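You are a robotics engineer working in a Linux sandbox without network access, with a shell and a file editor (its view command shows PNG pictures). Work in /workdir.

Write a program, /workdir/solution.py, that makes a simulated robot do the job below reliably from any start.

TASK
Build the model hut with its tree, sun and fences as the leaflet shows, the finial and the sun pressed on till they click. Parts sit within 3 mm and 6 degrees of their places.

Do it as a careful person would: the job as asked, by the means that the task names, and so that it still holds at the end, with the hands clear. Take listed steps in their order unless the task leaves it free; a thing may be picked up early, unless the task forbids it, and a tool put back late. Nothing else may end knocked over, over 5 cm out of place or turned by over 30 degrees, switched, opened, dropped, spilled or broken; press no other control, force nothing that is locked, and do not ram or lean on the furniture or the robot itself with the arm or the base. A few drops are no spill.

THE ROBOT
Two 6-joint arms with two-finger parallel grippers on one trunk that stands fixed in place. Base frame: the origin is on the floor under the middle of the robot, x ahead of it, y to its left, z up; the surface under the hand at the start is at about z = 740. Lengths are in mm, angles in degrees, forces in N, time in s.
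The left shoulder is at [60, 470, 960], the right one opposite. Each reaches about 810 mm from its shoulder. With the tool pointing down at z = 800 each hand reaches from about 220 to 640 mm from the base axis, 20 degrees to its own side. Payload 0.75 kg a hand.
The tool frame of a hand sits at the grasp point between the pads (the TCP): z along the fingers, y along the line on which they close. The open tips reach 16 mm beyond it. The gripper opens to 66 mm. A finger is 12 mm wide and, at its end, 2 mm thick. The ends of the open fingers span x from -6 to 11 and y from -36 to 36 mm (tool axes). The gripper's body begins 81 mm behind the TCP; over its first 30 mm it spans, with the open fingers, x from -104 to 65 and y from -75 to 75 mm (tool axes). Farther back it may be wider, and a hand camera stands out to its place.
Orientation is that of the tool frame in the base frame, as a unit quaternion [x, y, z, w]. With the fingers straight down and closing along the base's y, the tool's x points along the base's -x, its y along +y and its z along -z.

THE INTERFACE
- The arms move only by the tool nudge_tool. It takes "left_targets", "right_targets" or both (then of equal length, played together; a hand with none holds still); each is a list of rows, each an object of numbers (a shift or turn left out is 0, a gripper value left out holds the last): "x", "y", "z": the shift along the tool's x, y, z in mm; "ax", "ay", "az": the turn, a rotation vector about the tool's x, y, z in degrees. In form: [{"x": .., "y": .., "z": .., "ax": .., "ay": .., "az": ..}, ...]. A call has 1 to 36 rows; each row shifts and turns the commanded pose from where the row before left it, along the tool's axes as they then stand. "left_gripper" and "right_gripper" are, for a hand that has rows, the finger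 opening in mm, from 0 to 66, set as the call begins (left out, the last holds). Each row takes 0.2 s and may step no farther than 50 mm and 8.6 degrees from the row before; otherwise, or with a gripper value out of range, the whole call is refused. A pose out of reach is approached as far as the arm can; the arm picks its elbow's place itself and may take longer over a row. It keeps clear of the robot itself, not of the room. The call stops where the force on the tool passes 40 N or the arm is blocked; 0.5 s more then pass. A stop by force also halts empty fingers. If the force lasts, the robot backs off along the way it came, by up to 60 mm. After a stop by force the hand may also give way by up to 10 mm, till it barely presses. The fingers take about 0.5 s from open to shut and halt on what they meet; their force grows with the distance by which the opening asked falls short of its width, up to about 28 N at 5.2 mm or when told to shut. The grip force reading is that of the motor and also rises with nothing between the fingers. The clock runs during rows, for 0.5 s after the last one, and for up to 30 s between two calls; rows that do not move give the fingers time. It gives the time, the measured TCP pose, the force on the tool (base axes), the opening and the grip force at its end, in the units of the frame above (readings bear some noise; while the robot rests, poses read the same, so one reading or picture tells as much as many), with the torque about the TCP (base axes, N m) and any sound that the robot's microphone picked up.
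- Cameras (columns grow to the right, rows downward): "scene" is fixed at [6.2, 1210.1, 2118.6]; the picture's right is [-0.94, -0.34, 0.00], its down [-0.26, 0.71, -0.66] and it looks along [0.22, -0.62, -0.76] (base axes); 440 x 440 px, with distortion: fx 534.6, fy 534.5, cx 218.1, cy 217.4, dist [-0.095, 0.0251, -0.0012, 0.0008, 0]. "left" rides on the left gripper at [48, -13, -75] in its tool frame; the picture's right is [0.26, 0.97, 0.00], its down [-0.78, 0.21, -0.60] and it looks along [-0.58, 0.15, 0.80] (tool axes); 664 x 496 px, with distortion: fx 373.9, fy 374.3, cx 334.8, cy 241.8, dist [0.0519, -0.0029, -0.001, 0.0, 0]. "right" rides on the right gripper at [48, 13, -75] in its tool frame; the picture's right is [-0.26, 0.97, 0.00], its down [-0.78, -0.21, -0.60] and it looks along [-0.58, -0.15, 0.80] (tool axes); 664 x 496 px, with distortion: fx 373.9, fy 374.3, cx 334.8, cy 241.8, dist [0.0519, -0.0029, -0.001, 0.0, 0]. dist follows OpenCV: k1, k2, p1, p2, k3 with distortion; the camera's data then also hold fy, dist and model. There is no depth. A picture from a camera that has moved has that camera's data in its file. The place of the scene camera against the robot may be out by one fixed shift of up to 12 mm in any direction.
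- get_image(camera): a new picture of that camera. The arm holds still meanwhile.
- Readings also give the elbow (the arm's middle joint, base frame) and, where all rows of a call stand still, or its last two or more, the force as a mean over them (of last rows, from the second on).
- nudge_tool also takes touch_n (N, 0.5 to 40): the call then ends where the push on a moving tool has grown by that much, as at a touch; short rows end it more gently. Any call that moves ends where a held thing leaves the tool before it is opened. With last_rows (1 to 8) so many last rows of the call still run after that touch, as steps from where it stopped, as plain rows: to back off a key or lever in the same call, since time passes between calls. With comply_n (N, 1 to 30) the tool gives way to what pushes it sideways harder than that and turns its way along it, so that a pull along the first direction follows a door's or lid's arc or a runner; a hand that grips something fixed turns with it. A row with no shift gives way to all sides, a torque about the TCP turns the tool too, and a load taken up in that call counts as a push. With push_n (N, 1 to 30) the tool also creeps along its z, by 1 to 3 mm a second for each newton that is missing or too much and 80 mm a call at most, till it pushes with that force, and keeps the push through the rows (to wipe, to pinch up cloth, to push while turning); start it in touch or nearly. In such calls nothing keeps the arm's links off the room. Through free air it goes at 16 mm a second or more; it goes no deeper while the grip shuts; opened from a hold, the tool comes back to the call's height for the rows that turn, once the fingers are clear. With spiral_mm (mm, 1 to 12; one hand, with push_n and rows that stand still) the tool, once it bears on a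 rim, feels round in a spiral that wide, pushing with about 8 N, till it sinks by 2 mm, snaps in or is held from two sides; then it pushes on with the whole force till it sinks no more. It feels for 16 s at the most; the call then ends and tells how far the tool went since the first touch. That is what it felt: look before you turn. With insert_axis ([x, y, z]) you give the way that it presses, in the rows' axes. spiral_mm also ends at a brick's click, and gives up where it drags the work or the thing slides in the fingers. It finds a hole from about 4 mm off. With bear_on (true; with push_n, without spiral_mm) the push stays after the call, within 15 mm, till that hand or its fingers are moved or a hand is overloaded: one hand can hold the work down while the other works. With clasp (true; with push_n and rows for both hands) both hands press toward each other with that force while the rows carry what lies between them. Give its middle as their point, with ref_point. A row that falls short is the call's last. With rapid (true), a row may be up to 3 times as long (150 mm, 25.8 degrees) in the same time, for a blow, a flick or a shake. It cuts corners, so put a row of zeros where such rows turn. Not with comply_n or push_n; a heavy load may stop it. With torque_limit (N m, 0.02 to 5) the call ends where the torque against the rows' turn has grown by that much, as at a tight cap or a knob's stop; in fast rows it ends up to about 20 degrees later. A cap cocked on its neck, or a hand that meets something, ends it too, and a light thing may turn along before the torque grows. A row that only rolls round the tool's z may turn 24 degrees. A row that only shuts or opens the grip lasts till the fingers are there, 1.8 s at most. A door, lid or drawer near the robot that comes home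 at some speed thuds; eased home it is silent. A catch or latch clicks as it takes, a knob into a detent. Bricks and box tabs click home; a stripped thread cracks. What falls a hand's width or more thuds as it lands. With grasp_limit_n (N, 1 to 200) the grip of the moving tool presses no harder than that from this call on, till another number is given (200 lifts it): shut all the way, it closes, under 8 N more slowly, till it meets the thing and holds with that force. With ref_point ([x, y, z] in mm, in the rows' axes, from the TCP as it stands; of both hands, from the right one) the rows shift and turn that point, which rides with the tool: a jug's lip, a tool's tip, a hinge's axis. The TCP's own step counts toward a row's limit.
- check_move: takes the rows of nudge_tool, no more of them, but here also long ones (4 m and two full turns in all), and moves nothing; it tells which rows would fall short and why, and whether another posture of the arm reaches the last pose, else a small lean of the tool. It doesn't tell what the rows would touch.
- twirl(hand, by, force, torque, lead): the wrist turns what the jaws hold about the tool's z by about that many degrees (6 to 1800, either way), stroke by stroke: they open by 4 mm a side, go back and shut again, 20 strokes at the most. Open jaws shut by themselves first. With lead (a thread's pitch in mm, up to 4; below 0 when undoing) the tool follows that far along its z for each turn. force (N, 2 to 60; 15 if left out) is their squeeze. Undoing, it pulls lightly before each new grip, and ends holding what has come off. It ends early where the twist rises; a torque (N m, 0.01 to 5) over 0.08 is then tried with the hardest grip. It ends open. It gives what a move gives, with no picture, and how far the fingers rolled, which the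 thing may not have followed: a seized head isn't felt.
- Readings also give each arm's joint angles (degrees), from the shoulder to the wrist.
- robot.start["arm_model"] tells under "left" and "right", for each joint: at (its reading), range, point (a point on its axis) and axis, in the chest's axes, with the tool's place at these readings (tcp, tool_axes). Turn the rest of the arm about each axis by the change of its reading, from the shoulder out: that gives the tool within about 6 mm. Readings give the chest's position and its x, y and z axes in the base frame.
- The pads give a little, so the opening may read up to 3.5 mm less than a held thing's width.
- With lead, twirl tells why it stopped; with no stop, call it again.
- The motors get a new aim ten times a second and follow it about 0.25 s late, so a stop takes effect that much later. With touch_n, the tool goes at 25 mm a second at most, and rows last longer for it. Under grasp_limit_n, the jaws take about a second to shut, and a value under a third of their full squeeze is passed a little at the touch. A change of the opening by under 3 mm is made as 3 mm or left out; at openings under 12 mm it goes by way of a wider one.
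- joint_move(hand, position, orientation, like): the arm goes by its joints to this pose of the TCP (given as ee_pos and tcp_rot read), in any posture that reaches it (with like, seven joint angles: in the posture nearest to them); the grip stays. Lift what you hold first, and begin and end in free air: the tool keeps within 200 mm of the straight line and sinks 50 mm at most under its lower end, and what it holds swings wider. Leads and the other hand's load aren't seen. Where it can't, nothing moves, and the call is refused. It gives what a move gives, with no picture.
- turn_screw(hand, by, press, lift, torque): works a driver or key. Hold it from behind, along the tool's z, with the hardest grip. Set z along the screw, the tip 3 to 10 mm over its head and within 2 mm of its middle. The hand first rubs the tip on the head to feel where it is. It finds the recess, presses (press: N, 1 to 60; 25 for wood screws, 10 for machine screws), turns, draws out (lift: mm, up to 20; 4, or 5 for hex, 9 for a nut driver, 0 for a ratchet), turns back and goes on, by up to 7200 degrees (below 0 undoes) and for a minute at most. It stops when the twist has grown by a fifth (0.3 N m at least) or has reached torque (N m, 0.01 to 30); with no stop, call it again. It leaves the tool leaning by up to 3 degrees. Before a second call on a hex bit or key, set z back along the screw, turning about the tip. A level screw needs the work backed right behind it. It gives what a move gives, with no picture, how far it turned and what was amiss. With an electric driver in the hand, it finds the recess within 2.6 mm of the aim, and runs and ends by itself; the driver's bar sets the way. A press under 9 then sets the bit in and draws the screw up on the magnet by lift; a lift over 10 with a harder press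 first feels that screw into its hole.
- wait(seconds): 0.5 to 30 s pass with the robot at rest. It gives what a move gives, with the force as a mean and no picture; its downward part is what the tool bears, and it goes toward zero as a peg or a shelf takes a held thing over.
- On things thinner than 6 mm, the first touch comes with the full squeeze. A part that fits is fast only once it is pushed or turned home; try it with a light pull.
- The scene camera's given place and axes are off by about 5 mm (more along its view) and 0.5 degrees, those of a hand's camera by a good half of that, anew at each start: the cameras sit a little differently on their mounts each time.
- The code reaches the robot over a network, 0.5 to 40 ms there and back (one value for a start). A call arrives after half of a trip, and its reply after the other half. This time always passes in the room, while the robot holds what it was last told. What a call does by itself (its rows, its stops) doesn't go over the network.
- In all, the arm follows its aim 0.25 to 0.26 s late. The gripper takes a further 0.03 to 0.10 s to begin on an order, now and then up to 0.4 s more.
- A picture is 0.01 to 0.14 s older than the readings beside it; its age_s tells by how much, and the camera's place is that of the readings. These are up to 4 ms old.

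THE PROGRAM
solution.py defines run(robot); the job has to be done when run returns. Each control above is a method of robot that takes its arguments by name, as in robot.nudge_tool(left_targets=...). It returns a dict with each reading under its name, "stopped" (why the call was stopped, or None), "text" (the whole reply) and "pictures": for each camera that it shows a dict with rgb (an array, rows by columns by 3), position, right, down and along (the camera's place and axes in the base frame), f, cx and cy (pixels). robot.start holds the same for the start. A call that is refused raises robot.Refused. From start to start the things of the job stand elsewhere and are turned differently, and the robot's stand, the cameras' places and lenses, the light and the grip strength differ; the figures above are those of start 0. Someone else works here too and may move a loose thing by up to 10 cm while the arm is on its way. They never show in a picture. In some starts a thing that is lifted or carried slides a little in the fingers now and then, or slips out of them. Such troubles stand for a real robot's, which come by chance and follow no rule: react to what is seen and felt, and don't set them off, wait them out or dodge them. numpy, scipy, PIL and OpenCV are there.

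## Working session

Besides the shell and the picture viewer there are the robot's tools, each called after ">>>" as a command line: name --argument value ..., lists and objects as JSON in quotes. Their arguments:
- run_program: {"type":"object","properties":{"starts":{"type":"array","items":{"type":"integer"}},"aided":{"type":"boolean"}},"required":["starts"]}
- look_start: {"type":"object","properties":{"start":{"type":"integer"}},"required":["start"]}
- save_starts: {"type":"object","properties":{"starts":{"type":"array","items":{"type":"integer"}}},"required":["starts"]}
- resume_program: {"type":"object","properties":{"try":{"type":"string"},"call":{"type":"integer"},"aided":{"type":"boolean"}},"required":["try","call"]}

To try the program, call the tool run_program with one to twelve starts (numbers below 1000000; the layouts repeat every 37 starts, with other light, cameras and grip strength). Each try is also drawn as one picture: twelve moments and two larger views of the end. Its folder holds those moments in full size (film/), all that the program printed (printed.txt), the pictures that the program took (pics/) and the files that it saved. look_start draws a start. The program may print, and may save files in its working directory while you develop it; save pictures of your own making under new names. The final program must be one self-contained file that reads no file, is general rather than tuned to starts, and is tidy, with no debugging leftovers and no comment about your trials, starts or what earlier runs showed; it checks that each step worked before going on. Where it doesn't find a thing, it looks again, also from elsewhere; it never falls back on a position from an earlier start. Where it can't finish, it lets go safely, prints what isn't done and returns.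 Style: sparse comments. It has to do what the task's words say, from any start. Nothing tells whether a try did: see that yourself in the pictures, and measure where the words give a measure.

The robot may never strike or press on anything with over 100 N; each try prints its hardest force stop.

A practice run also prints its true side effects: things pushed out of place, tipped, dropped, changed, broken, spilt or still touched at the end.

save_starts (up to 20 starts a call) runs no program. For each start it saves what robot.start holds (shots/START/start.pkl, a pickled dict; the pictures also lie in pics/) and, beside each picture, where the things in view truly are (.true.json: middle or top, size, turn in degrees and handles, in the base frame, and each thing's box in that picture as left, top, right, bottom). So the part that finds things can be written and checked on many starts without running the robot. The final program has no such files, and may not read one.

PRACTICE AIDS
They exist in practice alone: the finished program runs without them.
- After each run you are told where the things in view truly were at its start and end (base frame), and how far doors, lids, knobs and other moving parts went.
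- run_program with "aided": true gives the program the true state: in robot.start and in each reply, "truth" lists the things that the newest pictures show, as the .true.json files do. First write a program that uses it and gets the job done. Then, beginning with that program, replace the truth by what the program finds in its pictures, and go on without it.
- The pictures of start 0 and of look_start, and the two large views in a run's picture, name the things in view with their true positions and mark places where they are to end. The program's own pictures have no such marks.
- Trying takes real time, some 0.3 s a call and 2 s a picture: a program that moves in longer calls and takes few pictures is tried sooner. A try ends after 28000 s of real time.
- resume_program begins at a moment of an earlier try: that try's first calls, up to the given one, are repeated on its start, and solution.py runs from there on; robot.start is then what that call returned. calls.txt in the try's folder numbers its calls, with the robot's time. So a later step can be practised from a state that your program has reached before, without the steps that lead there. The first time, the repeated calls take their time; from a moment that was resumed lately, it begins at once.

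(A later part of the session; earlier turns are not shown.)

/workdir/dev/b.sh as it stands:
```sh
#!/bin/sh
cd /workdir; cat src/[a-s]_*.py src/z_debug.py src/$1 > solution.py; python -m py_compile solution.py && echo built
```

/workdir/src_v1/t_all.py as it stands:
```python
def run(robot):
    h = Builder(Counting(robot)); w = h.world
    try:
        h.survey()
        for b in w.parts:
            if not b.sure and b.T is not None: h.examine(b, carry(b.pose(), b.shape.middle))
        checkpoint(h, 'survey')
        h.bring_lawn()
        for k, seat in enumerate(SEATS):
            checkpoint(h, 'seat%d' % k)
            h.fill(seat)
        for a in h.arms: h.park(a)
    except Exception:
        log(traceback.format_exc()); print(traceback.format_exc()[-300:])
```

```bash
cd /workdir; for r in 46 66 54; do echo == $r; grep -E "TROUBLE|ENTER.*False|ENTER fen|REPLY|LOCK|INSPECT|SHOVE|RECHECK|PUT" runs/040_start$r/log.txt | cut -c1-200; done
```

```text
== 46
 372  605  SHOVE left [1.51 2.16 0.03]
 424  707  SHOVE left [ 1.23  5.22 -0.02]
 486  822 REPLY stopped in row 3 (left hand): the held thing left the tool; the commanded pose is now the measured one ["left joints allow a turn about the tool's z of: [170.0, -170.0]", 'stopped in r
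 489  827 LOCK True
 662 1139 LOCK True
 688 1187  ENTER fen True [1. 1.] [ 5 12] [-0.79 -0.17  0.94 -0.56  0.61 -0.08]
 714 1232  ENTER fen True [ 1. -1.] [ 5 12] [ 0.48  0.2   0.13 -0.13 -0.23 -0.13]
 729 1261  SHOVE left [-2.13  1.79  0.35]
 758 1312 INSPECT pos:0.18 pos:0.10 pos:0.11 pos:0.15 pw:0.36 pw:0.16 dw:0.25 ww:0.22 lr:0.73 mr:0.45 sr:0.43 fin:0.45 pol:0.45 tru:0.16 lc:0.23 sc:0.24 sun:0.47 fen:0.06 fen:0.13
== 66
 410  788  SHOVE left [1.06 2.42 0.42]
 481  952 REPLY stopped in row 3 (left hand): the held thing left the tool; the commanded pose is now the measured one ["left joints allow a turn about the tool's z of: [170.0, -170.0]", 'stopped in r
 484  957 LOCK True
 497  987  SHOVE left [0.88 2.7  0.35]
 515 1019  SHOVE left [0.65 2.84 0.51]
 660 1264  SHOVE left [4.53 7.05 1.15]
 776 1489 LOCK True
 796 1529  ENTER fen True [ 1. -1.] [ 5 12] [ 2.25  3.07  0.02  0.38 -0.53  0.1 ]
 825 1577  ENTER fen True [ 1. -1.] [ 5 12] [ 0.81  0.22 -0.38  0.01 -0.18 -0.19]
 852 1630 RECHECK fence True
 856 1638 INSPECT pos:0.37 pos:0.08 pos:0.19 pos:0.15 pw:0.18 pw:0.26 dw:0.26 ww:0.36 lr:0.67 mr:0.65 sr:0.28 fin:0.45 pol:0.34 tru:0.28 lc:0.36 sc:0.56 sun:0.40 fen:0.17 fen:0.21
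== 54
 270  449  ENTER dw False [1. 1.] [3.5 0. ] [ 4.24  1.33 69.91  0.05 -0.9   0.44]
 405  702  SHOVE right [ 1.33  2.38 -0.07]
 426  737  SHOVE right [-1.13 -2.55  0.08]
 513  896 LOCK True
 676 1174 LOCK True
 700 1215  ENTER fen True [-1. -1.] [ 5 12] [-0.03 -0.12  1.12 -0.12  0.8  -0.41]
 725 1259  ENTER fen False [ 1. -1.] [ 5 12] [ 3.66  2.8   9.96  0.36 -0.75  0.15]
 740 1288  ENTER fen False [-1.  1.] [ 5 12] [ 1.17  0.62  9.19 -0.37 -0.45 -0.29]
 755 1310  ENTER fen True [-1. -1.] [ 5 12] [ 0.03  0.45  0.81 -0.08  0.78 -0.11]
 771 1336  SHOVE left [-1.01  3.48  0.33]
 801 1386 INSPECT pos:0.15 pos:0.20 pos:0.17 pos:0.60 pw:0.30 pw:0.16 dw:0.44 ww:0.35 lr:0.55 mr:0.57 sr:0.29 fin:0.38 pol:0.49 tru:0.10 lc:0.17 sc:0.20 sun:0.48 fen:0.08 fen:0.12
```

```bash
cd /workdir; awk '$1>=700 && $1<=760' runs/040_start54/log.txt | grep -v '   pic' | cut -c1-220;  awk '$1>=778 && $1<=800' runs/040_start66/log.txt | grep -v '   pic' | cut -c1-220
```

```text
 700 1215  sight 0.90 hold [-29.42   0.28 -45.06] rel [-0.03 -0.12  1.12 -0.12  0.8  -0.41] seat [0. 0. 0.] pic 174
 700 1215  ENTER fen True [-1. -1.] [ 5 12] [-0.03 -0.12  1.12 -0.12  0.8  -0.41]
 704 1220 GAUGE fence 0.86 [ 0.05 -0.11  0.1  -0.03 -0.18 -0.29] misfit 0.06 pic 176
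 704 1220    CHECKPOINT seat18 call 704
 704 1220 TAKE fence left cost 1.6 lean 10 [-8.5  0.  30. ] 6 22 22 from [405.2 493.  748. ] yaw 95 tilt 0.0 to [281. 122. 756.] pic 177
 711 1229  closed 4.8 22.8 [-0.45  0.   -0.68  0.    0.    0.  ]
 713 1232  held 4.8 [-0.65  0.11 -0.71 -0.23 -0.4   0.34]
 717 1246  sight 0.82 hold [  1.51   0.43 -37.06] rel [-0.46  1.4  33.89 12.47  4.98  0.38] seat [0. 0. 0.] pic 180
 718 1247     at [-2.26  2.73 19.15 12.16  5.19 -0.18] err [-0.61  1.28  0.84] F [0.2, -1.5, 3.0]
 719 1248     at [-2.3   1.44 17.51 11.8   5.2   0.12] err [-0.64 -0.01 -0.79] F [1.5, -2.3, 2.4]
 720 1249     at [-1.03  0.56 15.47 11.89  4.8  -0.03] err [ 0.63 -0.89  0.17] F [0.5, -0.9, 2.5]
 721 1249     at [-1.6   1.01 15.26 12.05  4.96 -0.01] err [ 0.06 -0.44 -0.04] F [-1.6, 3.7, 1.8]
 722 1255     at [ 3.66  2.15  9.64  0.5  -0.55 -0.21] err [2.36 3.45 6.64] F [-5.2, 11.4, 13.8]
 723 1257     at [ 3.6   1.95  9.69  0.25 -0.79 -0.14] err [3.6  1.95 5.05] F [0.8, -1.4, 14.3]
 725 1259  sight 0.90 hold [  1.27   0.54 -36.4 ] rel [ 3.66  2.8   9.96  0.36 -0.75  0.15] seat [0. 0. 0.] pic 182
 725 1259  ENTER fen False [ 1. -1.] [ 5 12] [ 3.66  2.8   9.96  0.36 -0.75  0.15]
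 729 1265  sight 0.87 hold [  1.2    0.54 -36.34] rel [  1.31  -1.94  34.4  -12.01  -4.8   -0.12] seat [0. 0. 0.] pic 184
 730 1266     at [  1.64  -0.92  17.97 -12.23  -5.02  -0.21] err [-0.02  0.53 -0.34] F [1.3, -1.0, 3.9]
 731 1268     at [  2.16  -1.12  18.96 -12.    -5.1   -0.02] err [0.5  0.33 0.66] F [4.6, -4.9, -4.3]
 732 1269     at [  1.88  -1.79  16.52 -11.84  -5.11  -0.  ] err [ 0.22 -0.34  1.22] F [-0.6, 1.1, 4.5]
 733 1271     at [  2.03  -1.59  16.17 -12.18  -5.1    0.05] err [ 0.37 -0.13  0.86] F [-4.1, 5.3, 3.5]
 734 1273     at [  2.18  -0.54  15.65 -11.93  -5.19   0.08] err [0.53 0.91 0.34] F [-1.0, 1.3, 4.5]
 735 1274     at [  2.1   -0.78  15.11 -11.85  -5.1    0.16] err [ 0.45  0.67 -0.19] F [0.1, 0.5, 4.8]
 736 1276     at [  1.46  -1.25  15.   -12.    -4.94  -0.02] err [-0.2   0.21 -0.31] F [-1.3, 3.0, 2.2]
 737 1284     at [ 1.42  0.57  9.8   0.41 -0.38  0.08] err [ 2.72 -0.73  6.8 ] F [2.4, -4.3, 2.6]
 738 1286     at [ 0.91  0.22  9.27  0.09 -0.21  0.05] err [0.91 0.22 4.47] F [-3.1, 3.6, 13.5]
 740 1288  sight 0.90 hold [  1.18   0.21 -36.23] rel [ 1.17  0.62  9.19 -0.37 -0.45 -0.29] seat [0. 0. 0.] pic 186
 740 1288  ENTER fen False [-1.  1.] [ 5 12] [ 1.17  0.62  9.19 -0.37 -0.45 -0.29]
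 744 1294  sight 0.88 hold [  1.35   0.23 -36.24] rel [ 2.39  2.93 36.6  12.29 -5.23 -0.11] seat [0. 0. 0.] pic 188
 745 1295     at [ 0.89  1.55 15.92 12.09 -4.64 -0.02] err [-0.77 -0.4  -2.39] F [2.1, -1.0, 3.7]
 746 1296     at [ 2.05  2.53 20.06 12.   -5.22 -0.1 ] err [0.4  0.58 1.76] F [2.6, -5.2, -4.4]
 747 1297     at [ 1.25  1.87 12.86 11.94 -4.97 -0.1 ] err [-0.4  -0.07 -2.44] F [1.5, -2.1, 4.0]
 748 1297     at [ 0.81  2.14 15.83 12.01 -4.72 -0.03] err [-0.84  0.19  0.52] F [-0.7, 1.1, -6.1]
 749 1298     at [ 3.42  2.51 16.84 12.14 -5.54  0.08] err [1.77 0.56 1.53] F [1.2, -1.5, 1.8]
 750 1299     at [-0.37  1.18 11.7  11.69 -4.38  0.11] err [-2.02 -0.77 -3.6 ] F [-1.7, 4.4, 1.9]
 751 1299     at [ 3.15  1.94 15.87 12.1  -5.3  -0.25] err [ 1.5  -0.01  0.57] F [3.7, -5.5, -4.1]
 752 1305     at [ 0.51 -1.08  4.25  0.04 -0.2   0.11] err [ 1.81 -0.28  1.25] F [-4.1, 3.6, 1.3]
 753 1308     at [ 1.03 -0.67  0.65 -0.02 -0.28 -0.06] err [ 1.03 -0.67  1.4 ] F [-3.5, 5.0, 6.4]
 755 1310  sight 0.79 hold [  0.72   0.2  -36.19] rel [ 0.03  0.45  0.81 -0.08  0.78 -0.11] seat [0. 0. 0.] pic 190
 755 1310  ENTER fen True [-1. -1.] [ 5 12] [ 0.03  0.45  0.81 -0.08  0.78 -0.11]
 759 1317 GAUGE fence 0.85 [ 0.03  0.18  0.04 -0.23  0.29  0.05] misfit 0.10 pic 192
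 783 1498  closed 4.6 29.3 [-0.56  0.    0.62  0.   -0.06 -0.  ]
 785 1502  held 4.6 [ 0.12  0.2   0.92 -5.75 -1.35  0.1 ]
 789 1513  sight 0.75 hold [-26.25   4.49 -43.47] rel [ 0.97  1.96 34.44 12.14  3.62 -0.58] seat [0. 0. 0.] pic 195
 790 1514     at [-1.73 -0.81 17.7  11.93  4.9   0.13] err [-0.08 -2.26 -0.6 ] F [1.6, -0.7, 4.1]
 791 1515     at [-0.74  0.21 16.83 11.57  4.83  0.13] err [ 0.91 -1.24 -1.47] F [-4.7, 6.0, 0.6]
 792 1516     at [-1.37  1.51 14.83 12.07  5.11  0.01] err [ 0.28  0.06 -0.47] F [2.0, -0.7, 4.0]
 793 1523     at [1.17 2.03 4.32 0.75 0.35 0.19] err [-0.13  3.33  1.32] F [-2.8, 4.2, 1.5]
 794 1525     at [ 0.52  2.75  0.44  0.58  0.01 -0.02] err [0.52 2.75 1.12] F [0.8, -3.1, 10.5]
 796 1529  sight 0.72 hold [-25.75   4.3  -43.71] rel [ 2.25  3.07  0.02  0.38 -0.53  0.1 ] seat [0. 0. 0.] pic 197
 796 1529  ENTER fen True [ 1. -1.] [ 5 12] [ 2.25  3.07  0.02  0.38 -0.53  0.1 ]
 800 1537 GAUGE fence 0.86 [ 0.15 -0.03  0.16  0.12  0.11  0.07] misfit 0.09 pic 199
 800 1537    CHECKPOINT seat18 call 800
 800 1537 TAKE fence left cost 1.6 lean 10 [-8.5  0.  30. ] 6 22 22 from [423.2 510.5 748. ] yaw 83 tilt 0.0 to [480. 236. 756.] pic 200
```

```bash
cd /workdir; dev/b.sh t_all.py
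```

```text
built
```

>>> run_program --starts '[82,74,75,76,77,78,79,80,81,83,84,85]'

```text
start 82: the program ran to its end; ended at 1482 s after 789 calls; force stops 0; side effects: none; picture: runs/041_start82/film.png
truly, at the start (base frame, mm): model lawn middle [430.0, -12.0, 753.0], turned 80.0 degrees; grooved corner post middle [302.0, 379.0, 789.0], turned -90.0 degrees; grooved corner post middle [302.0, 323.0, 789.0], turned -90.0 degrees; grooved corner post middle [302.0, 267.0, 789.0], turned -90.0 degrees; grooved corner post middle [302.0, 211.0, 789.0], turned -90.0 degrees; door wall middle [440.0, 350.0, 783.0], turned -90.0 degrees; window wall middle [440.0, 240.0, 783.0], turned -90.0 degrees; plain wall middle [515.0, 350.0, 783.0], turned -90.0 degrees; plain wall middle [515.0, 240.0, 783.0], turned -90.0 degrees; picket fence middle [368.0, 350.0, 770.0], turned -90.0 degrees; picket fence middle [368.0, 240.0, 770.0], turned -90.0 degrees; large roof tier middle [484.0, -299.0, 772.0], turned -90.0 degrees; medium roof tier middle [330.0, -291.0, 776.0], turned -90.0 degrees; small roof tier middle [312.0, -419.0, 775.0], turned -90.0 degrees; tree trunk middle [402.0, -445.0, 801.0], turned -90.0 degrees; large tree crown middle [460.0, -433.0, 769.0], turned -90.0 degrees
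truly, at the end (base frame, mm): model lawn middle [332.0, -4.0, 753.0], turned 83.0 degrees; grooved corner post middle [359.0, 13.0, 795.0], turned 173.0 degrees; grooved corner post middle [349.0, -71.0, 795.0], turned 83.0 degrees; grooved corner post middle [275.0, 23.0, 795.0], turned -97.0 degrees; grooved corner post middle [265.0, -61.0, 795.0], turned -7.0 degrees; door wall middle [354.0, -29.0, 801.0], turned -97.0 degrees; window wall middle [317.0, 17.0, 801.0], turned 173.0 degrees; plain wall middle [307.0, -66.0, 801.0], turned -7.0 degrees; plain wall middle [270.0, -19.0, 801.0], turned 83.0 degrees; picket fence middle [402.0, -92.0, 778.0], turned 83.0 degrees; picket fence middle [416.0, 20.0, 778.0], turned -97.0 degrees; large roof tier middle [313.0, -26.0, 850.0], turned -51.0 degrees; medium roof tier middle [313.0, -26.0, 875.0], turned -51.0 degrees; small roof tier middle [312.0, -25.0, 897.0], turned -36.0 degrees; tree trunk middle [305.0, 107.0, 809.0], turned -113.0 degrees; large tree crown middle [305.0, 107.0, 839.0], turned -97.0 degrees
The model is built.

start 74: the program ran to its end; ended at 1737 s after 921 calls; force stops 0; side effects: none; picture: runs/041_start74/film.png
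truly, at the start (base frame, mm): model lawn middle [465.0, 174.0, 753.0], turned 0.0 degrees; grooved corner post middle [354.0, 531.0, 789.0], turned -90.0 degrees; grooved corner post middle [354.0, 475.0, 789.0], turned -90.0 degrees; grooved corner post middle [354.0, 419.0, 789.0], turned -90.0 degrees; grooved corner post middle [353.0, 363.0, 789.0], turned -90.0 degrees; door wall middle [492.0, 501.0, 783.0], turned -90.0 degrees; window wall middle [491.0, 391.0, 783.0], turned -90.0 degrees; plain wall middle [567.0, 500.0, 783.0], turned -90.0 degrees; plain wall middle [566.0, 390.0, 783.0], turned -90.0 degrees; picket fence middle [420.0, 502.0, 770.0], turned -90.0 degrees; picket fence middle [419.0, 392.0, 770.0], turned -90.0 degrees; large roof tier middle [532.0, -151.0, 772.0], turned -93.0 degrees; medium roof tier middle [379.0, -135.0, 776.0], turned -93.0 degrees; small roof tier middle [339.0, -323.0, 773.0], turned -145.0 degrees; tree trunk middle [443.0, -292.0, 801.0], turned -93.0 degrees; large tree crown middle [501.0, -284.0, 769.0], turned -93.0 degrees
truly, at the end (base frame, mm): model lawn middle [413.0, 175.0, 753.0], turned 0.0 degrees; grooved corner post middle [433.0, 151.0, 795.0], turned 90.0 degrees; grooved corner post middle [348.0, 151.0, 795.0], turned 0.0 degrees; grooved corner post middle [432.0, 235.0, 795.0], turned -180.0 degrees; grooved corner post middle [348.0, 235.0, 795.0], turned -90.0 degrees; plain wall middle [348.0, 193.0, 801.0], turned -90.0 degrees; plain wall middle [390.0, 235.0, 801.0], turned -180.0 degrees; picket fence middle [335.0, 95.0, 778.0], turned 0.0 degrees; picket fence middle [447.0, 95.0, 778.0], turned 0.0 degrees; large roof tier middle [391.0, 192.0, 851.0], turned -123.0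 degrees; medium roof tier middle [390.0, 192.0, 876.0], turned 180.0 degrees; small roof tier middle [390.0, 192.0, 898.0], turned -1.0 degrees; sun pole middle [284.0, 246.0, 829.0], turned -169.0 degrees; roof finial middle [390.0, 192.0, 912.0], turned 30.0 degrees; wooden sun middle [284.0, 246.0, 909.0], turned -14.0 degrees; hut wall board middle [462.0, 446.0, 749.0], turned -90.0 degrees
The model is built.

start 75: the program ran to its end; ended at 1516 s after 810 calls; force stops 0; side effects: none; picture: runs/041_start75/film.png
truly, at the start (base frame, mm): model lawn middle [521.0, -7.0, 753.0], turned -88.0 degrees; grooved corner post middle [391.0, 382.0, 789.0], turned -92.0 degrees; grooved corner post middle [389.0, 326.0, 789.0], turned -92.0 degrees; grooved corner post middle [386.0, 270.0, 789.0], turned -92.0 degrees; grooved corner post middle [384.0, 214.0, 789.0], turned -92.0 degrees; door wall middle [528.0, 347.0, 783.0], turned -92.0 degrees; window wall middle [523.0, 237.0, 783.0], turned -92.0 degrees; plain wall middle [603.0, 344.0, 783.0], turned -92.0 degrees; plain wall middle [598.0, 234.0, 783.0], turned -92.0 degrees; picket fence middle [456.0, 350.0, 770.0], turned -92.0 degrees; picket fence middle [451.0, 240.0, 770.0], turned -92.0 degrees; large roof tier middle [584.0, -315.0, 772.0], turned -89.0 degrees; medium roof tier middle [430.0, -309.0, 776.0], turned -89.0 degrees; small roof tier middle [414.0, -437.0, 775.0], turned -89.0 degrees; tree trunk middle [504.0, -462.0, 801.0], turned -89.0 degrees; large tree crown middle [562.0, -450.0, 769.0], turned -89.0 degrees
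truly, at the end (base frame, mm): model lawn middle [410.0, -4.0, 753.0], turned -86.0 degrees; grooved corner post middle [381.0, 58.0, 795.0], turned -86.0 degrees; grooved corner post middle [466.0, 63.0, 795.0], turned -177.0 degrees; plain wall middle [424.0, 60.0, 801.0], turned 4.0 degrees; picket fence middle [325.0, 68.0, 778.0], turned -86.0 degrees; picket fence middle [332.0, -44.0, 778.0], turned -87.0 degrees; large roof tier middle [426.0, 18.0, 850.0], turned -56.0 degrees; medium roof tier middle [426.0, 18.0, 875.0], turned -12.0 degrees; small roof tier middle [426.0, 18.0, 897.0], turned 20.0 degrees; tree trunk middle [456.0, -110.0, 809.0], turned -56.0 degrees; large tree crown middle [456.0, -110.0, 839.0], turned -57.0 degrees; small tree crown middle [456.0, -110.0, 863.0], turned -51.0 degrees; sun pole middle [474.0, 128.0, 829.0], turned -122.0 degrees; roof finial middle [426.0, 18.0, 912.0], turned 3.0 degrees; wooden sun middle [474.0, 128.0, 909.0], turned -122.0 degrees; hut roof board middle [510.0, -362.0, 749.0], turned -89.0 degrees
Looking again: the small crown is not where it was.
The model is built.

start 76: the program ran to its end; ended at 1499 s after 808 calls; force stops 0; side effects: none; picture: runs/041_start76/film.png
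truly, at the start (base frame, mm): model lawn middle [458.0, 32.0, 753.0], turned 35.0 degrees; grooved corner post middle [349.0, 445.0, 789.0], turned -89.0 degrees; grooved corner post middle [350.0, 389.0, 789.0], turned -89.0 degrees; grooved corner post middle [351.0, 333.0, 789.0], turned -89.0 degrees; grooved corner post middle [352.0, 277.0, 789.0], turned -89.0 degrees; door wall middle [488.0, 418.0, 783.0], turned -89.0 degrees; window wall middle [490.0, 308.0, 783.0], turned -89.0 degrees; plain wall middle [563.0, 419.0, 783.0], turned -89.0 degrees; plain wall middle [565.0, 309.0, 783.0], turned -89.0 degrees; picket fence middle [416.0, 417.0, 770.0], turned -89.0 degrees; picket fence middle [418.0, 307.0, 770.0], turned -89.0 degrees; large roof tier middle [535.0, -274.0, 772.0], turned -92.0 degrees; medium roof tier middle [381.0, -261.0, 776.0], turned -92.0 degrees; small roof tier middle [345.0, -415.0, 775.0], turned 15.0 degrees; tree trunk middle [449.0, -417.0, 801.0], turned -92.0 degrees; large tree crown middle [507.0, -407.0, 769.0], turned -92.0 degrees
truly, at the end (base frame, mm): model lawn middle [396.0, 32.0, 753.0], turned 73.0 degrees; grooved corner post middle [425.0, 45.0, 795.0], turned 163.0 degrees; grooved corner post middle [401.0, -37.0, 795.0], turned 73.0 degrees; grooved corner post middle [344.0, 69.0, 795.0], turned -107.0 degrees; grooved corner post middle [320.0, -12.0, 795.0], turned -17.0 degrees; window wall middle [384.0, 57.0, 801.0], turned 164.0 degrees; plain wall middle [360.0, -24.0, 801.0], turned -17.0 degrees; plain wall middle [332.0, 27.0, 801.0], turned 73.0 degrees; picket fence middle [450.0, -66.0, 778.0], turned 73.0 degrees; picket fence middle [482.0, 42.0, 778.0], turned -107.0 degrees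; large roof tier middle [373.0, 16.0, 850.0], turned -62.0 degrees; medium roof tier middle [373.0, 16.0, 875.0], turned -107.0 degrees; small roof tier middle [373.0, 15.0, 897.0], turned -17.0 degrees; tree trunk middle [388.0, 147.0, 809.0], turned -32.0 degrees; large tree crown middle [389.0, 147.0, 839.0], turned -78.0 degrees; small tree crown middle [388.0, 147.0, 863.0], turned -97.0 degrees
Looking again: the lawn did not follow the hand.
The model is built.

start 77: the program ran to its end; ended at 1942 s after 1154 calls; force stops 0; side effects: none; picture: runs/041_start77/film.png
truly, at the start (base frame, mm): model lawn middle [461.0, 76.0, 753.0], turned -1.0 degrees; grooved corner post middle [342.0, 470.0, 789.0], turned -91.0 degrees; grooved corner post middle [341.0, 414.0, 789.0], turned -91.0 degrees; grooved corner post middle [340.0, 358.0, 789.0], turned -91.0 degrees; grooved corner post middle [339.0, 302.0, 789.0], turned -91.0 degrees; door wall middle [480.0, 438.0, 783.0], turned -91.0 degrees; window wall middle [477.0, 328.0, 783.0], turned -91.0 degrees; plain wall middle [555.0, 437.0, 783.0], turned -91.0 degrees; plain wall middle [552.0, 327.0, 783.0], turned -91.0 degrees; picket fence middle [408.0, 440.0, 770.0], turned -91.0 degrees; picket fence middle [405.0, 330.0, 770.0], turned -91.0 degrees; large roof tier middle [545.0, -192.0, 772.0], turned -87.0 degrees; medium roof tier middle [391.0, -191.0, 776.0], turned -87.0 degrees; small roof tier middle [377.0, -382.0, 773.0], turned 122.0 degrees; tree trunk middle [470.0, -342.0, 801.0], turned -87.0 degrees; large tree crown middle [528.0, -327.0, 769.0], turned -87.0 degrees
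truly, at the end (base frame, mm): model lawn middle [409.0, 48.0, 753.0], turned 1.0 degrees; grooved corner post middle [429.0, 109.0, 795.0], turned -179.0 degrees; grooved corner post middle [344.0, 107.0, 795.0], turned -89.0 degrees; plain wall middle [387.0, 108.0, 801.0], turned -179.0 degrees; picket fence middle [332.0, -33.0, 778.0], turned 1.0 degrees; picket fence middle [444.0, -31.0, 778.0], turned 1.0 degrees; large roof tier middle [386.0, 65.0, 850.0], turned -59.0 degrees; medium roof tier middle [387.0, 65.0, 875.0], turned -14.0 degrees; small roof tier middle [387.0, 64.0, 897.0], turned -88.0 degrees; tree trunk middle [516.0, 90.0, 809.0], turned -105.0 degrees; large tree crown middle [516.0, 90.0, 839.0], turned -59.0 degrees; small tree crown middle [517.0, 90.0, 863.0], turned 58.0 degrees; sun pole middle [280.0, 118.0, 829.0], turned -150.0 degrees; roof finial middle [387.0, 64.0, 912.0], turned 0.0 degrees; wooden sun middle [280.0, 118.0, 909.0], turned -60.0 degrees; hut wall board middle [448.0, 384.0, 749.0], turned -91.0 degrees
Looking again: the small crown does not go in.
The model is built.

start 78: the program ran to its end; ended at 1611 s after 870 calls; force stops 0; side effects: none; picture: runs/041_start78/film.png
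truly, at the start (base frame, mm): model lawn middle [514.0, 46.0, 753.0], turned -89.0 degrees; grooved corner post middle [385.0, 435.0, 789.0], turned -85.0 degrees; grooved corner post middle [390.0, 379.0, 789.0], turned -85.0 degrees; grooved corner post middle [395.0, 323.0, 789.0], turned -85.0 degrees; grooved corner post middle [400.0, 268.0, 789.0], turned -85.0 degrees; door wall middle [525.0, 418.0, 783.0], turned -85.0 degrees; window wall middle [535.0, 309.0, 783.0], turned -85.0 degrees; plain wall middle [600.0, 425.0, 783.0], turned -85.0 degrees; plain wall middle [610.0, 315.0, 783.0], turned -85.0 degrees; picket fence middle [454.0, 412.0, 770.0], turned -85.0 degrees; picket fence middle [464.0, 302.0, 770.0], turned -85.0 degrees; large roof tier middle [584.0, -249.0, 772.0], turned -90.0 degrees; medium roof tier middle [430.0, -241.0, 776.0], turned -90.0 degrees; small roof tier middle [412.0, -369.0, 775.0], turned -90.0 degrees; tree trunk middle [502.0, -395.0, 801.0], turned -90.0 degrees; large tree crown middle [560.0, -383.0, 769.0], turned -90.0 degrees
truly, at the end (base frame, mm): model lawn middle [400.0, 26.0, 753.0], turned -89.0 degrees; grooved corner post middle [376.0, 5.0, 795.0], turned 1.0 degrees; door wall middle [376.0, 47.0, 801.0], turned -89.0 degrees; picket fence middle [318.0, 102.0, 778.0], turned -89.0 degrees; picket fence middle [321.0, -10.0, 778.0], turned 91.0 degrees; large roof tier middle [418.0, 48.0, 851.0], turned -60.0 degrees; medium roof tier middle [418.0, 48.0, 876.0], turned -82.0 degrees; small roof tier middle [418.0, 49.0, 898.0], turned -132.0 degrees; large tree crown middle [443.0, -81.0, 839.0], turned -73.0 degrees; small tree crown middle [442.0, -82.0, 863.0], turned 79.0 degrees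; sun pole middle [469.0, 155.0, 829.0], turned -123.0 degrees; roof finial middle [418.0, 49.0, 912.0], turned 45.0 degrees; wooden sun middle [469.0, 155.0, 909.0], turned -126.0 degrees; hut wall board middle [504.0, 361.0, 749.0], turned -85.0 degrees; hut roof board middle [510.0, -295.0, 749.0], turned -90.0 degrees
Looking again: the medium roof slipped out of the fingers.
The model is built.

start 79: the program ran to its end; ended at 1723 s after 920 calls; force stops 0; side effects: none; picture: runs/041_start79/film.png
truly, at the start (base frame, mm): model lawn middle [538.0, 78.0, 753.0], turned -91.0 degrees; grooved corner post middle [396.0, 510.0, 789.0], turned -94.0 degrees; grooved corner post middle [392.0, 454.0, 789.0], turned -94.0 degrees; grooved corner post middle [389.0, 398.0, 789.0], turned -94.0 degrees; grooved corner post middle [385.0, 342.0, 789.0], turned -94.0 degrees; door wall middle [532.0, 471.0, 783.0], turned -94.0 degrees; window wall middle [524.0, 362.0, 783.0], turned -94.0 degrees; plain wall middle [607.0, 466.0, 783.0], turned -94.0 degrees; plain wall middle [599.0, 356.0, 783.0], turned -94.0 degrees; picket fence middle [460.0, 476.0, 770.0], turned -94.0 degrees; picket fence middle [452.0, 367.0, 770.0], turned -94.0 degrees; large roof tier middle [582.0, -180.0, 772.0], turned -88.0 degrees; medium roof tier middle [428.0, -177.0, 776.0], turned -88.0 degrees; small roof tier middle [393.0, -336.0, 775.0], turned 89.0 degrees; tree trunk middle [505.0, -329.0, 801.0], turned -88.0 degrees; large tree crown middle [562.0, -315.0, 769.0], turned -88.0 degrees
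truly, at the end (base frame, mm): model lawn middle [407.0, 47.0, 753.0], turned -90.0 degrees; grooved corner post middle [384.0, 112.0, 795.0], turned -90.0 degrees; grooved corner post middle [468.0, 111.0, 795.0], turned 180.0 degrees; plain wall middle [426.0, 111.0, 801.0], turned -1.0 degrees; picket fence middle [328.0, 126.0, 778.0], turned 89.0 degrees; picket fence middle [327.0, 13.0, 778.0], turned -90.0 degrees; large roof tier middle [425.0, 68.0, 850.0], turned -73.0 degrees; medium roof tier middle [425.0, 68.0, 876.0], turned -120.0 degrees; small roof tier middle [425.0, 69.0, 898.0], turned -122.0 degrees; large tree crown middle [447.0, -61.0, 839.0], turned -60.0 degrees; sun pole middle [481.0, 175.0, 829.0], turned -124.0 degrees; wooden sun middle [481.0, 175.0, 909.0], turned 143.0 degrees; hut wall board middle [498.0, 419.0, 749.0], turned -94.0 degrees
The model is built.

start 80: the program ran to its end; ended at 1675 s after 849 calls; force stops 0; side effects: none; picture: runs/041_start80/film.png
truly, at the start (base frame, mm): model lawn middle [431.0, 132.0, 753.0], turned 96.0 degrees; grooved corner post middle [341.0, 535.0, 789.0], turned -92.0 degrees; grooved corner post middle [339.0, 479.0, 789.0], turned -92.0 degrees; grooved corner post middle [336.0, 423.0, 789.0], turned -92.0 degrees; grooved corner post middle [334.0, 367.0, 789.0], turned -92.0 degrees; door wall middle [478.0, 500.0, 783.0], turned -92.0 degrees; window wall middle [473.0, 390.0, 783.0], turned -92.0 degrees; plain wall middle [553.0, 496.0, 783.0], turned -92.0 degrees; plain wall middle [548.0, 387.0, 783.0], turned -92.0 degrees; picket fence middle [406.0, 503.0, 770.0], turned -92.0 degrees; picket fence middle [401.0, 393.0, 770.0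], turned -92.0 degrees; large roof tier middle [534.0, -149.0, 772.0], turned -90.0 degrees; medium roof tier middle [380.0, -141.0, 776.0], turned -90.0 degrees; small roof tier middle [344.0, -309.0, 775.0], turned 88.0 degrees; tree trunk middle [452.0, -295.0, 801.0], turned -90.0 degrees; large tree crown middle [529.0, -313.0, 769.0], turned 52.0 degrees
truly, at the end (base frame, mm): model lawn middle [361.0, 143.0, 753.0], turned 88.0 degrees; grooved corner post middle [386.0, 163.0, 795.0], turned 178.0 degrees; grooved corner post middle [302.0, 166.0, 795.0], turned -92.0 degrees; grooved corner post middle [299.0, 82.0, 795.0], turned -2.0 degrees; window wall middle [345.0, 164.0, 801.0], turned 178.0 degrees; plain wall middle [301.0, 124.0, 801.0], turned 88.0 degrees; picket fence middle [438.0, 62.0, 778.0], turned -93.0 degrees; picket fence middle [442.0, 174.0, 778.0], turned -92.0 degrees; large roof tier middle [342.0, 121.0, 850.0], turned -77.0 degrees; medium roof tier middle [341.0, 121.0, 875.0], turned 161.0 degrees; small roof tier middle [341.0, 121.0, 897.0], turned 11.0 degrees; tree trunk middle [326.0, 253.0, 809.0], turned -147.0 degrees; large tree crown middle [325.0, 253.0, 839.0], turned -179.0 degrees; small tree crown middle [325.0, 252.0, 863.0], turned 2.0 degrees; sun pole middle [284.0, 18.0, 829.0], turned -148.0 degrees; roof finial middle [341.0, 121.0, 912.0], turned 43.0 degrees
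The model is built.

start 81: the program ran to its end; ended at 1616 s after 860 calls; force stops 0; side effects: none; picture: runs/041_start81/film.png
truly, at the start (base frame, mm): model lawn middle [521.0, 17.0, 753.0], turned -93.0 degrees; grooved corner post middle [340.0, 450.0, 789.0], turned -80.0 degrees; grooved corner post middle [350.0, 395.0, 789.0], turned -80.0 degrees; grooved corner post middle [360.0, 340.0, 789.0], turned -80.0 degrees; grooved corner post middle [370.0, 285.0, 789.0], turned -80.0 degrees; door wall middle [481.0, 446.0, 783.0], turned -80.0 degrees; window wall middle [501.0, 338.0, 783.0], turned -80.0 degrees; plain wall middle [555.0, 459.0, 783.0], turned -80.0 degrees; plain wall middle [574.0, 351.0, 783.0], turned -80.0 degrees; picket fence middle [410.0, 433.0, 770.0], turned -80.0 degrees; picket fence middle [430.0, 325.0, 770.0], turned -80.0 degrees; large roof tier middle [538.0, -240.0, 772.0], turned -89.0 degrees; medium roof tier middle [384.0, -236.0, 776.0], turned -89.0 degrees; small roof tier middle [366.0, -426.0, 773.0], turned 168.0 degrees; tree trunk middle [459.0, -388.0, 801.0], turned -89.0 degrees; large tree crown middle [517.0, -375.0, 769.0], turned -89.0 degrees
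truly, at the end (base frame, mm): model lawn middle [366.0, 15.0, 753.0], turned -93.0 degrees; grooved corner post middle [345.0, 80.0, 795.0], turned -93.0 degrees; grooved corner post middle [429.0, 76.0, 795.0], turned 177.0 degrees; plain wall middle [387.0, 79.0, 801.0], turned -3.0 degrees; picket fence middle [290.0, 97.0, 778.0], turned -93.0 degrees; picket fence middle [285.0, -15.0, 778.0], turned -93.0 degrees; large roof tier middle [385.0, 37.0, 850.0], turned -47.0 degrees; medium roof tier middle [385.0, 36.0, 875.0], turned -33.0 degrees; small roof tier middle [385.0, 36.0, 897.0], turned -46.0 degrees; tree trunk middle [401.0, -95.0, 809.0], turned -46.0 degrees; large tree crown middle [401.0, -95.0, 839.0], turned -62.0 degrees; small tree crown middle [401.0, -95.0, 863.0], turned -46.0 degrees; sun pole middle [444.0, 140.0, 829.0], turned -107.0 degrees; roof finial middle [385.0, 36.0, 912.0], turned 12.0 degrees; hut wall board middle [462.0, 386.0, 749.0], turned -80.0 degrees; hut roof board middle [465.0, -288.0, 749.0], turned -89.0 degrees
The model is built.

start 83: the program ran to its end; ended at 1361 s after 716 calls; force stops 0; side effects: none; picture: runs/041_start83/film.png
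truly, at the start (base frame, mm): model lawn middle [457.0, 85.0, 753.0], turned -86.0 degrees; grooved corner post middle [296.0, 489.0, 789.0], turned -88.0 degrees; grooved corner post middle [299.0, 433.0, 789.0], turned -88.0 degrees; grooved corner post middle [301.0, 377.0, 789.0], turned -88.0 degrees; grooved corner post middle [303.0, 321.0, 789.0], turned -88.0 degrees; door wall middle [435.0, 465.0, 783.0], turned -88.0 degrees; window wall middle [439.0, 355.0, 783.0], turned -88.0 degrees; plain wall middle [510.0, 467.0, 783.0], turned -88.0 degrees; plain wall middle [514.0, 358.0, 783.0], turned -88.0 degrees; picket fence middle [363.0, 462.0, 770.0], turned -88.0 degrees; picket fence middle [368.0, 352.0, 770.0], turned -88.0 degrees; large roof tier middle [495.0, -191.0, 772.0], turned -94.0 degrees; medium roof tier middle [342.0, -172.0, 776.0], turned -94.0 degrees; small roof tier middle [315.0, -299.0, 775.0], turned -94.0 degrees; tree trunk middle [403.0, -331.0, 801.0], turned -94.0 degrees; large tree crown middle [461.0, -323.0, 769.0], turned -94.0 degrees
truly, at the end (base frame, mm): model lawn middle [322.0, 71.0, 753.0], turned -93.0 degrees; grooved corner post middle [297.0, 53.0, 795.0], turned -3.0 degrees; grooved corner post middle [302.0, 137.0, 795.0], turned -93.0 degrees; grooved corner post middle [381.0, 48.0, 795.0], turned 87.0 degrees; grooved corner post middle [386.0, 132.0, 795.0], turned 177.0 degrees; door wall middle [300.0, 95.0, 801.0], turned -93.0 degrees; window wall middle [339.0, 51.0, 801.0], turned 177.0 degrees; plain wall middle [344.0, 135.0, 801.0], turned -3.0 degrees; picket fence middle [247.0, 154.0, 778.0], turned 87.0 degrees; picket fence middle [241.0, 42.0, 778.0], turned -93.0 degrees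; large roof tier middle [341.0, 92.0, 850.0], turned -108.0 degrees; medium roof tier middle [341.0, 91.0, 875.0], turned -139.0 degrees; small roof tier middle [341.0, 91.0, 897.0], turned -138.0 degrees; tree trunk middle [356.0, -38.0, 809.0], turned -63.0 degrees; large tree crown middle [356.0, -39.0, 839.0], turned -63.0 degrees; small tree crown middle [357.0, -38.0, 863.0], turned -64.0 degrees
Looking again: the medium roof slipped out of the fingers.
The model is built.

start 84: the program ran to its end; ended at 1726 s after 907 calls; force stops 0; side effects: none; picture: runs/041_start84/film.png
truly, at the start (base frame, mm): model lawn middle [490.0, 72.0, 753.0], turned -89.0 degrees; grooved corner post middle [355.0, 503.0, 789.0], turned -95.0 degrees; grooved corner post middle [351.0, 447.0, 789.0], turned -95.0 degrees; grooved corner post middle [346.0, 391.0, 789.0], turned -95.0 degrees; grooved corner post middle [342.0, 335.0, 789.0], turned -95.0 degrees; door wall middle [490.0, 463.0, 783.0], turned -95.0 degrees; window wall middle [482.0, 354.0, 783.0], turned -95.0 degrees; plain wall middle [565.0, 457.0, 783.0], turned -95.0 degrees; plain wall middle [556.0, 348.0, 783.0], turned -95.0 degrees; picket fence middle [419.0, 469.0, 770.0], turned -95.0 degrees; picket fence middle [410.0, 359.0, 770.0], turned -95.0 degrees; large roof tier middle [537.0, -177.0, 772.0], turned -91.0 degrees; medium roof tier middle [383.0, -167.0, 776.0], turned -91.0 degrees; small roof tier middle [363.0, -295.0, 775.0], turned -91.0 degrees; tree trunk middle [453.0, -322.0, 801.0], turned -91.0 degrees; large tree crown middle [511.0, -311.0, 769.0], turned -91.0 degrees
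truly, at the end (base frame, mm): model lawn middle [359.0, 63.0, 753.0], turned -89.0 degrees; grooved corner post middle [334.0, 127.0, 795.0], turned -89.0 degrees; grooved corner post middle [418.0, 128.0, 795.0], turned -179.0 degrees; plain wall middle [376.0, 127.0, 801.0], turned 1.0 degrees; picket fence middle [278.0, 139.0, 778.0], turned 91.0 degrees; picket fence middle [280.0, 27.0, 778.0], turned -89.0 degrees; large roof tier middle [376.0, 84.0, 850.0], turned -90.0 degrees; medium roof tier middle [376.0, 85.0, 875.0], turned -119.0 degrees; small roof tier middle [376.0, 85.0, 897.0], turned -164.0 degrees; tree trunk middle [401.0, -44.0, 809.0], turned -59.0 degrees; large tree crown middle [401.0, -44.0, 839.0], turned -74.0 degrees; small tree crown middle [401.0, -44.0, 863.0], turned -27.0 degrees; sun pole middle [429.0, 192.0, 829.0], turned -135.0 degrees; roof finial middle [376.0, 85.0, 912.0], turned 47.0 degrees; wooden sun middle [429.0, 192.0, 909.0], turned -100.0 degrees; hut wall board middle [456.0, 411.0, 749.0], turned -95.0 degrees
The model is built.

start 85: the program ran to its end; ended at 1854 s after 945 calls; force stops 0; side effects: none; picture: runs/041_start85/film.png
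truly, at the start (base frame, mm): model lawn middle [455.0, 115.0, 753.0], turned -8.0 degrees; grooved corner post middle [347.0, 496.0, 789.0], turned -86.0 degrees; grooved corner post middle [351.0, 440.0, 789.0], turned -86.0 degrees; grooved corner post middle [354.0, 384.0, 789.0], turned -86.0 degrees; grooved corner post middle [358.0, 328.0, 789.0], turned -86.0 degrees; door wall middle [487.0, 476.0, 783.0], turned -86.0 degrees; window wall middle [494.0, 366.0, 783.0], turned -86.0 degrees; plain wall middle [561.0, 481.0, 783.0], turned -86.0 degrees; plain wall middle [569.0, 371.0, 783.0], turned -86.0 degrees; picket fence middle [415.0, 471.0, 770.0], turned -86.0 degrees; picket fence middle [422.0, 361.0, 770.0], turned -86.0 degrees; large roof tier middle [545.0, -182.0, 772.0], turned -98.0 degrees; medium roof tier middle [394.0, -153.0, 776.0], turned -98.0 degrees; small roof tier middle [359.0, -278.0, 775.0], turned -98.0 degrees; tree trunk middle [444.0, -316.0, 801.0], turned -98.0 degrees; large tree crown middle [504.0, -311.0, 769.0], turned -98.0 degrees
truly, at the end (base frame, mm): model lawn middle [405.0, 156.0, 753.0], turned -7.0 degrees; grooved corner post middle [422.0, 130.0, 795.0], turned 83.0 degrees; grooved corner post middle [339.0, 140.0, 795.0], turned -7.0 degrees; door wall middle [381.0, 135.0, 801.0], turned -7.0 degrees; picket fence middle [318.0, 87.0, 778.0], turned -7.0 degrees; picket fence middle [429.0, 73.0, 778.0], turned 173.0 degrees; large roof tier middle [385.0, 176.0, 851.0], turned -143.0 degrees; medium roof tier middle [385.0, 176.0, 876.0], turned 37.0 degrees; small roof tier middle [385.0, 177.0, 898.0], turned 27.0 degrees; tree trunk middle [517.0, 182.0, 809.0], turned -46.0 degrees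; large tree crown middle [518.0, 182.0, 839.0], turned -38.0 degrees; small tree crown middle [517.0, 182.0, 863.0], turned 111.0 degrees; sun pole middle [287.0, 243.0, 829.0], turned -127.0 degrees; roof finial middle [385.0, 177.0, 912.0], turned 44.0 degrees; wooden sun middle [287.0, 243.0, 909.0], turned 51.0 degrees; hut wall board middle [460.0, 419.0, 749.0], turned -86.0 degrees
Looking again: the large crown is not where it was.
Looking again: the large crown is not where it was.
Looking again: the small crown is not where it was.
The model is built.
```

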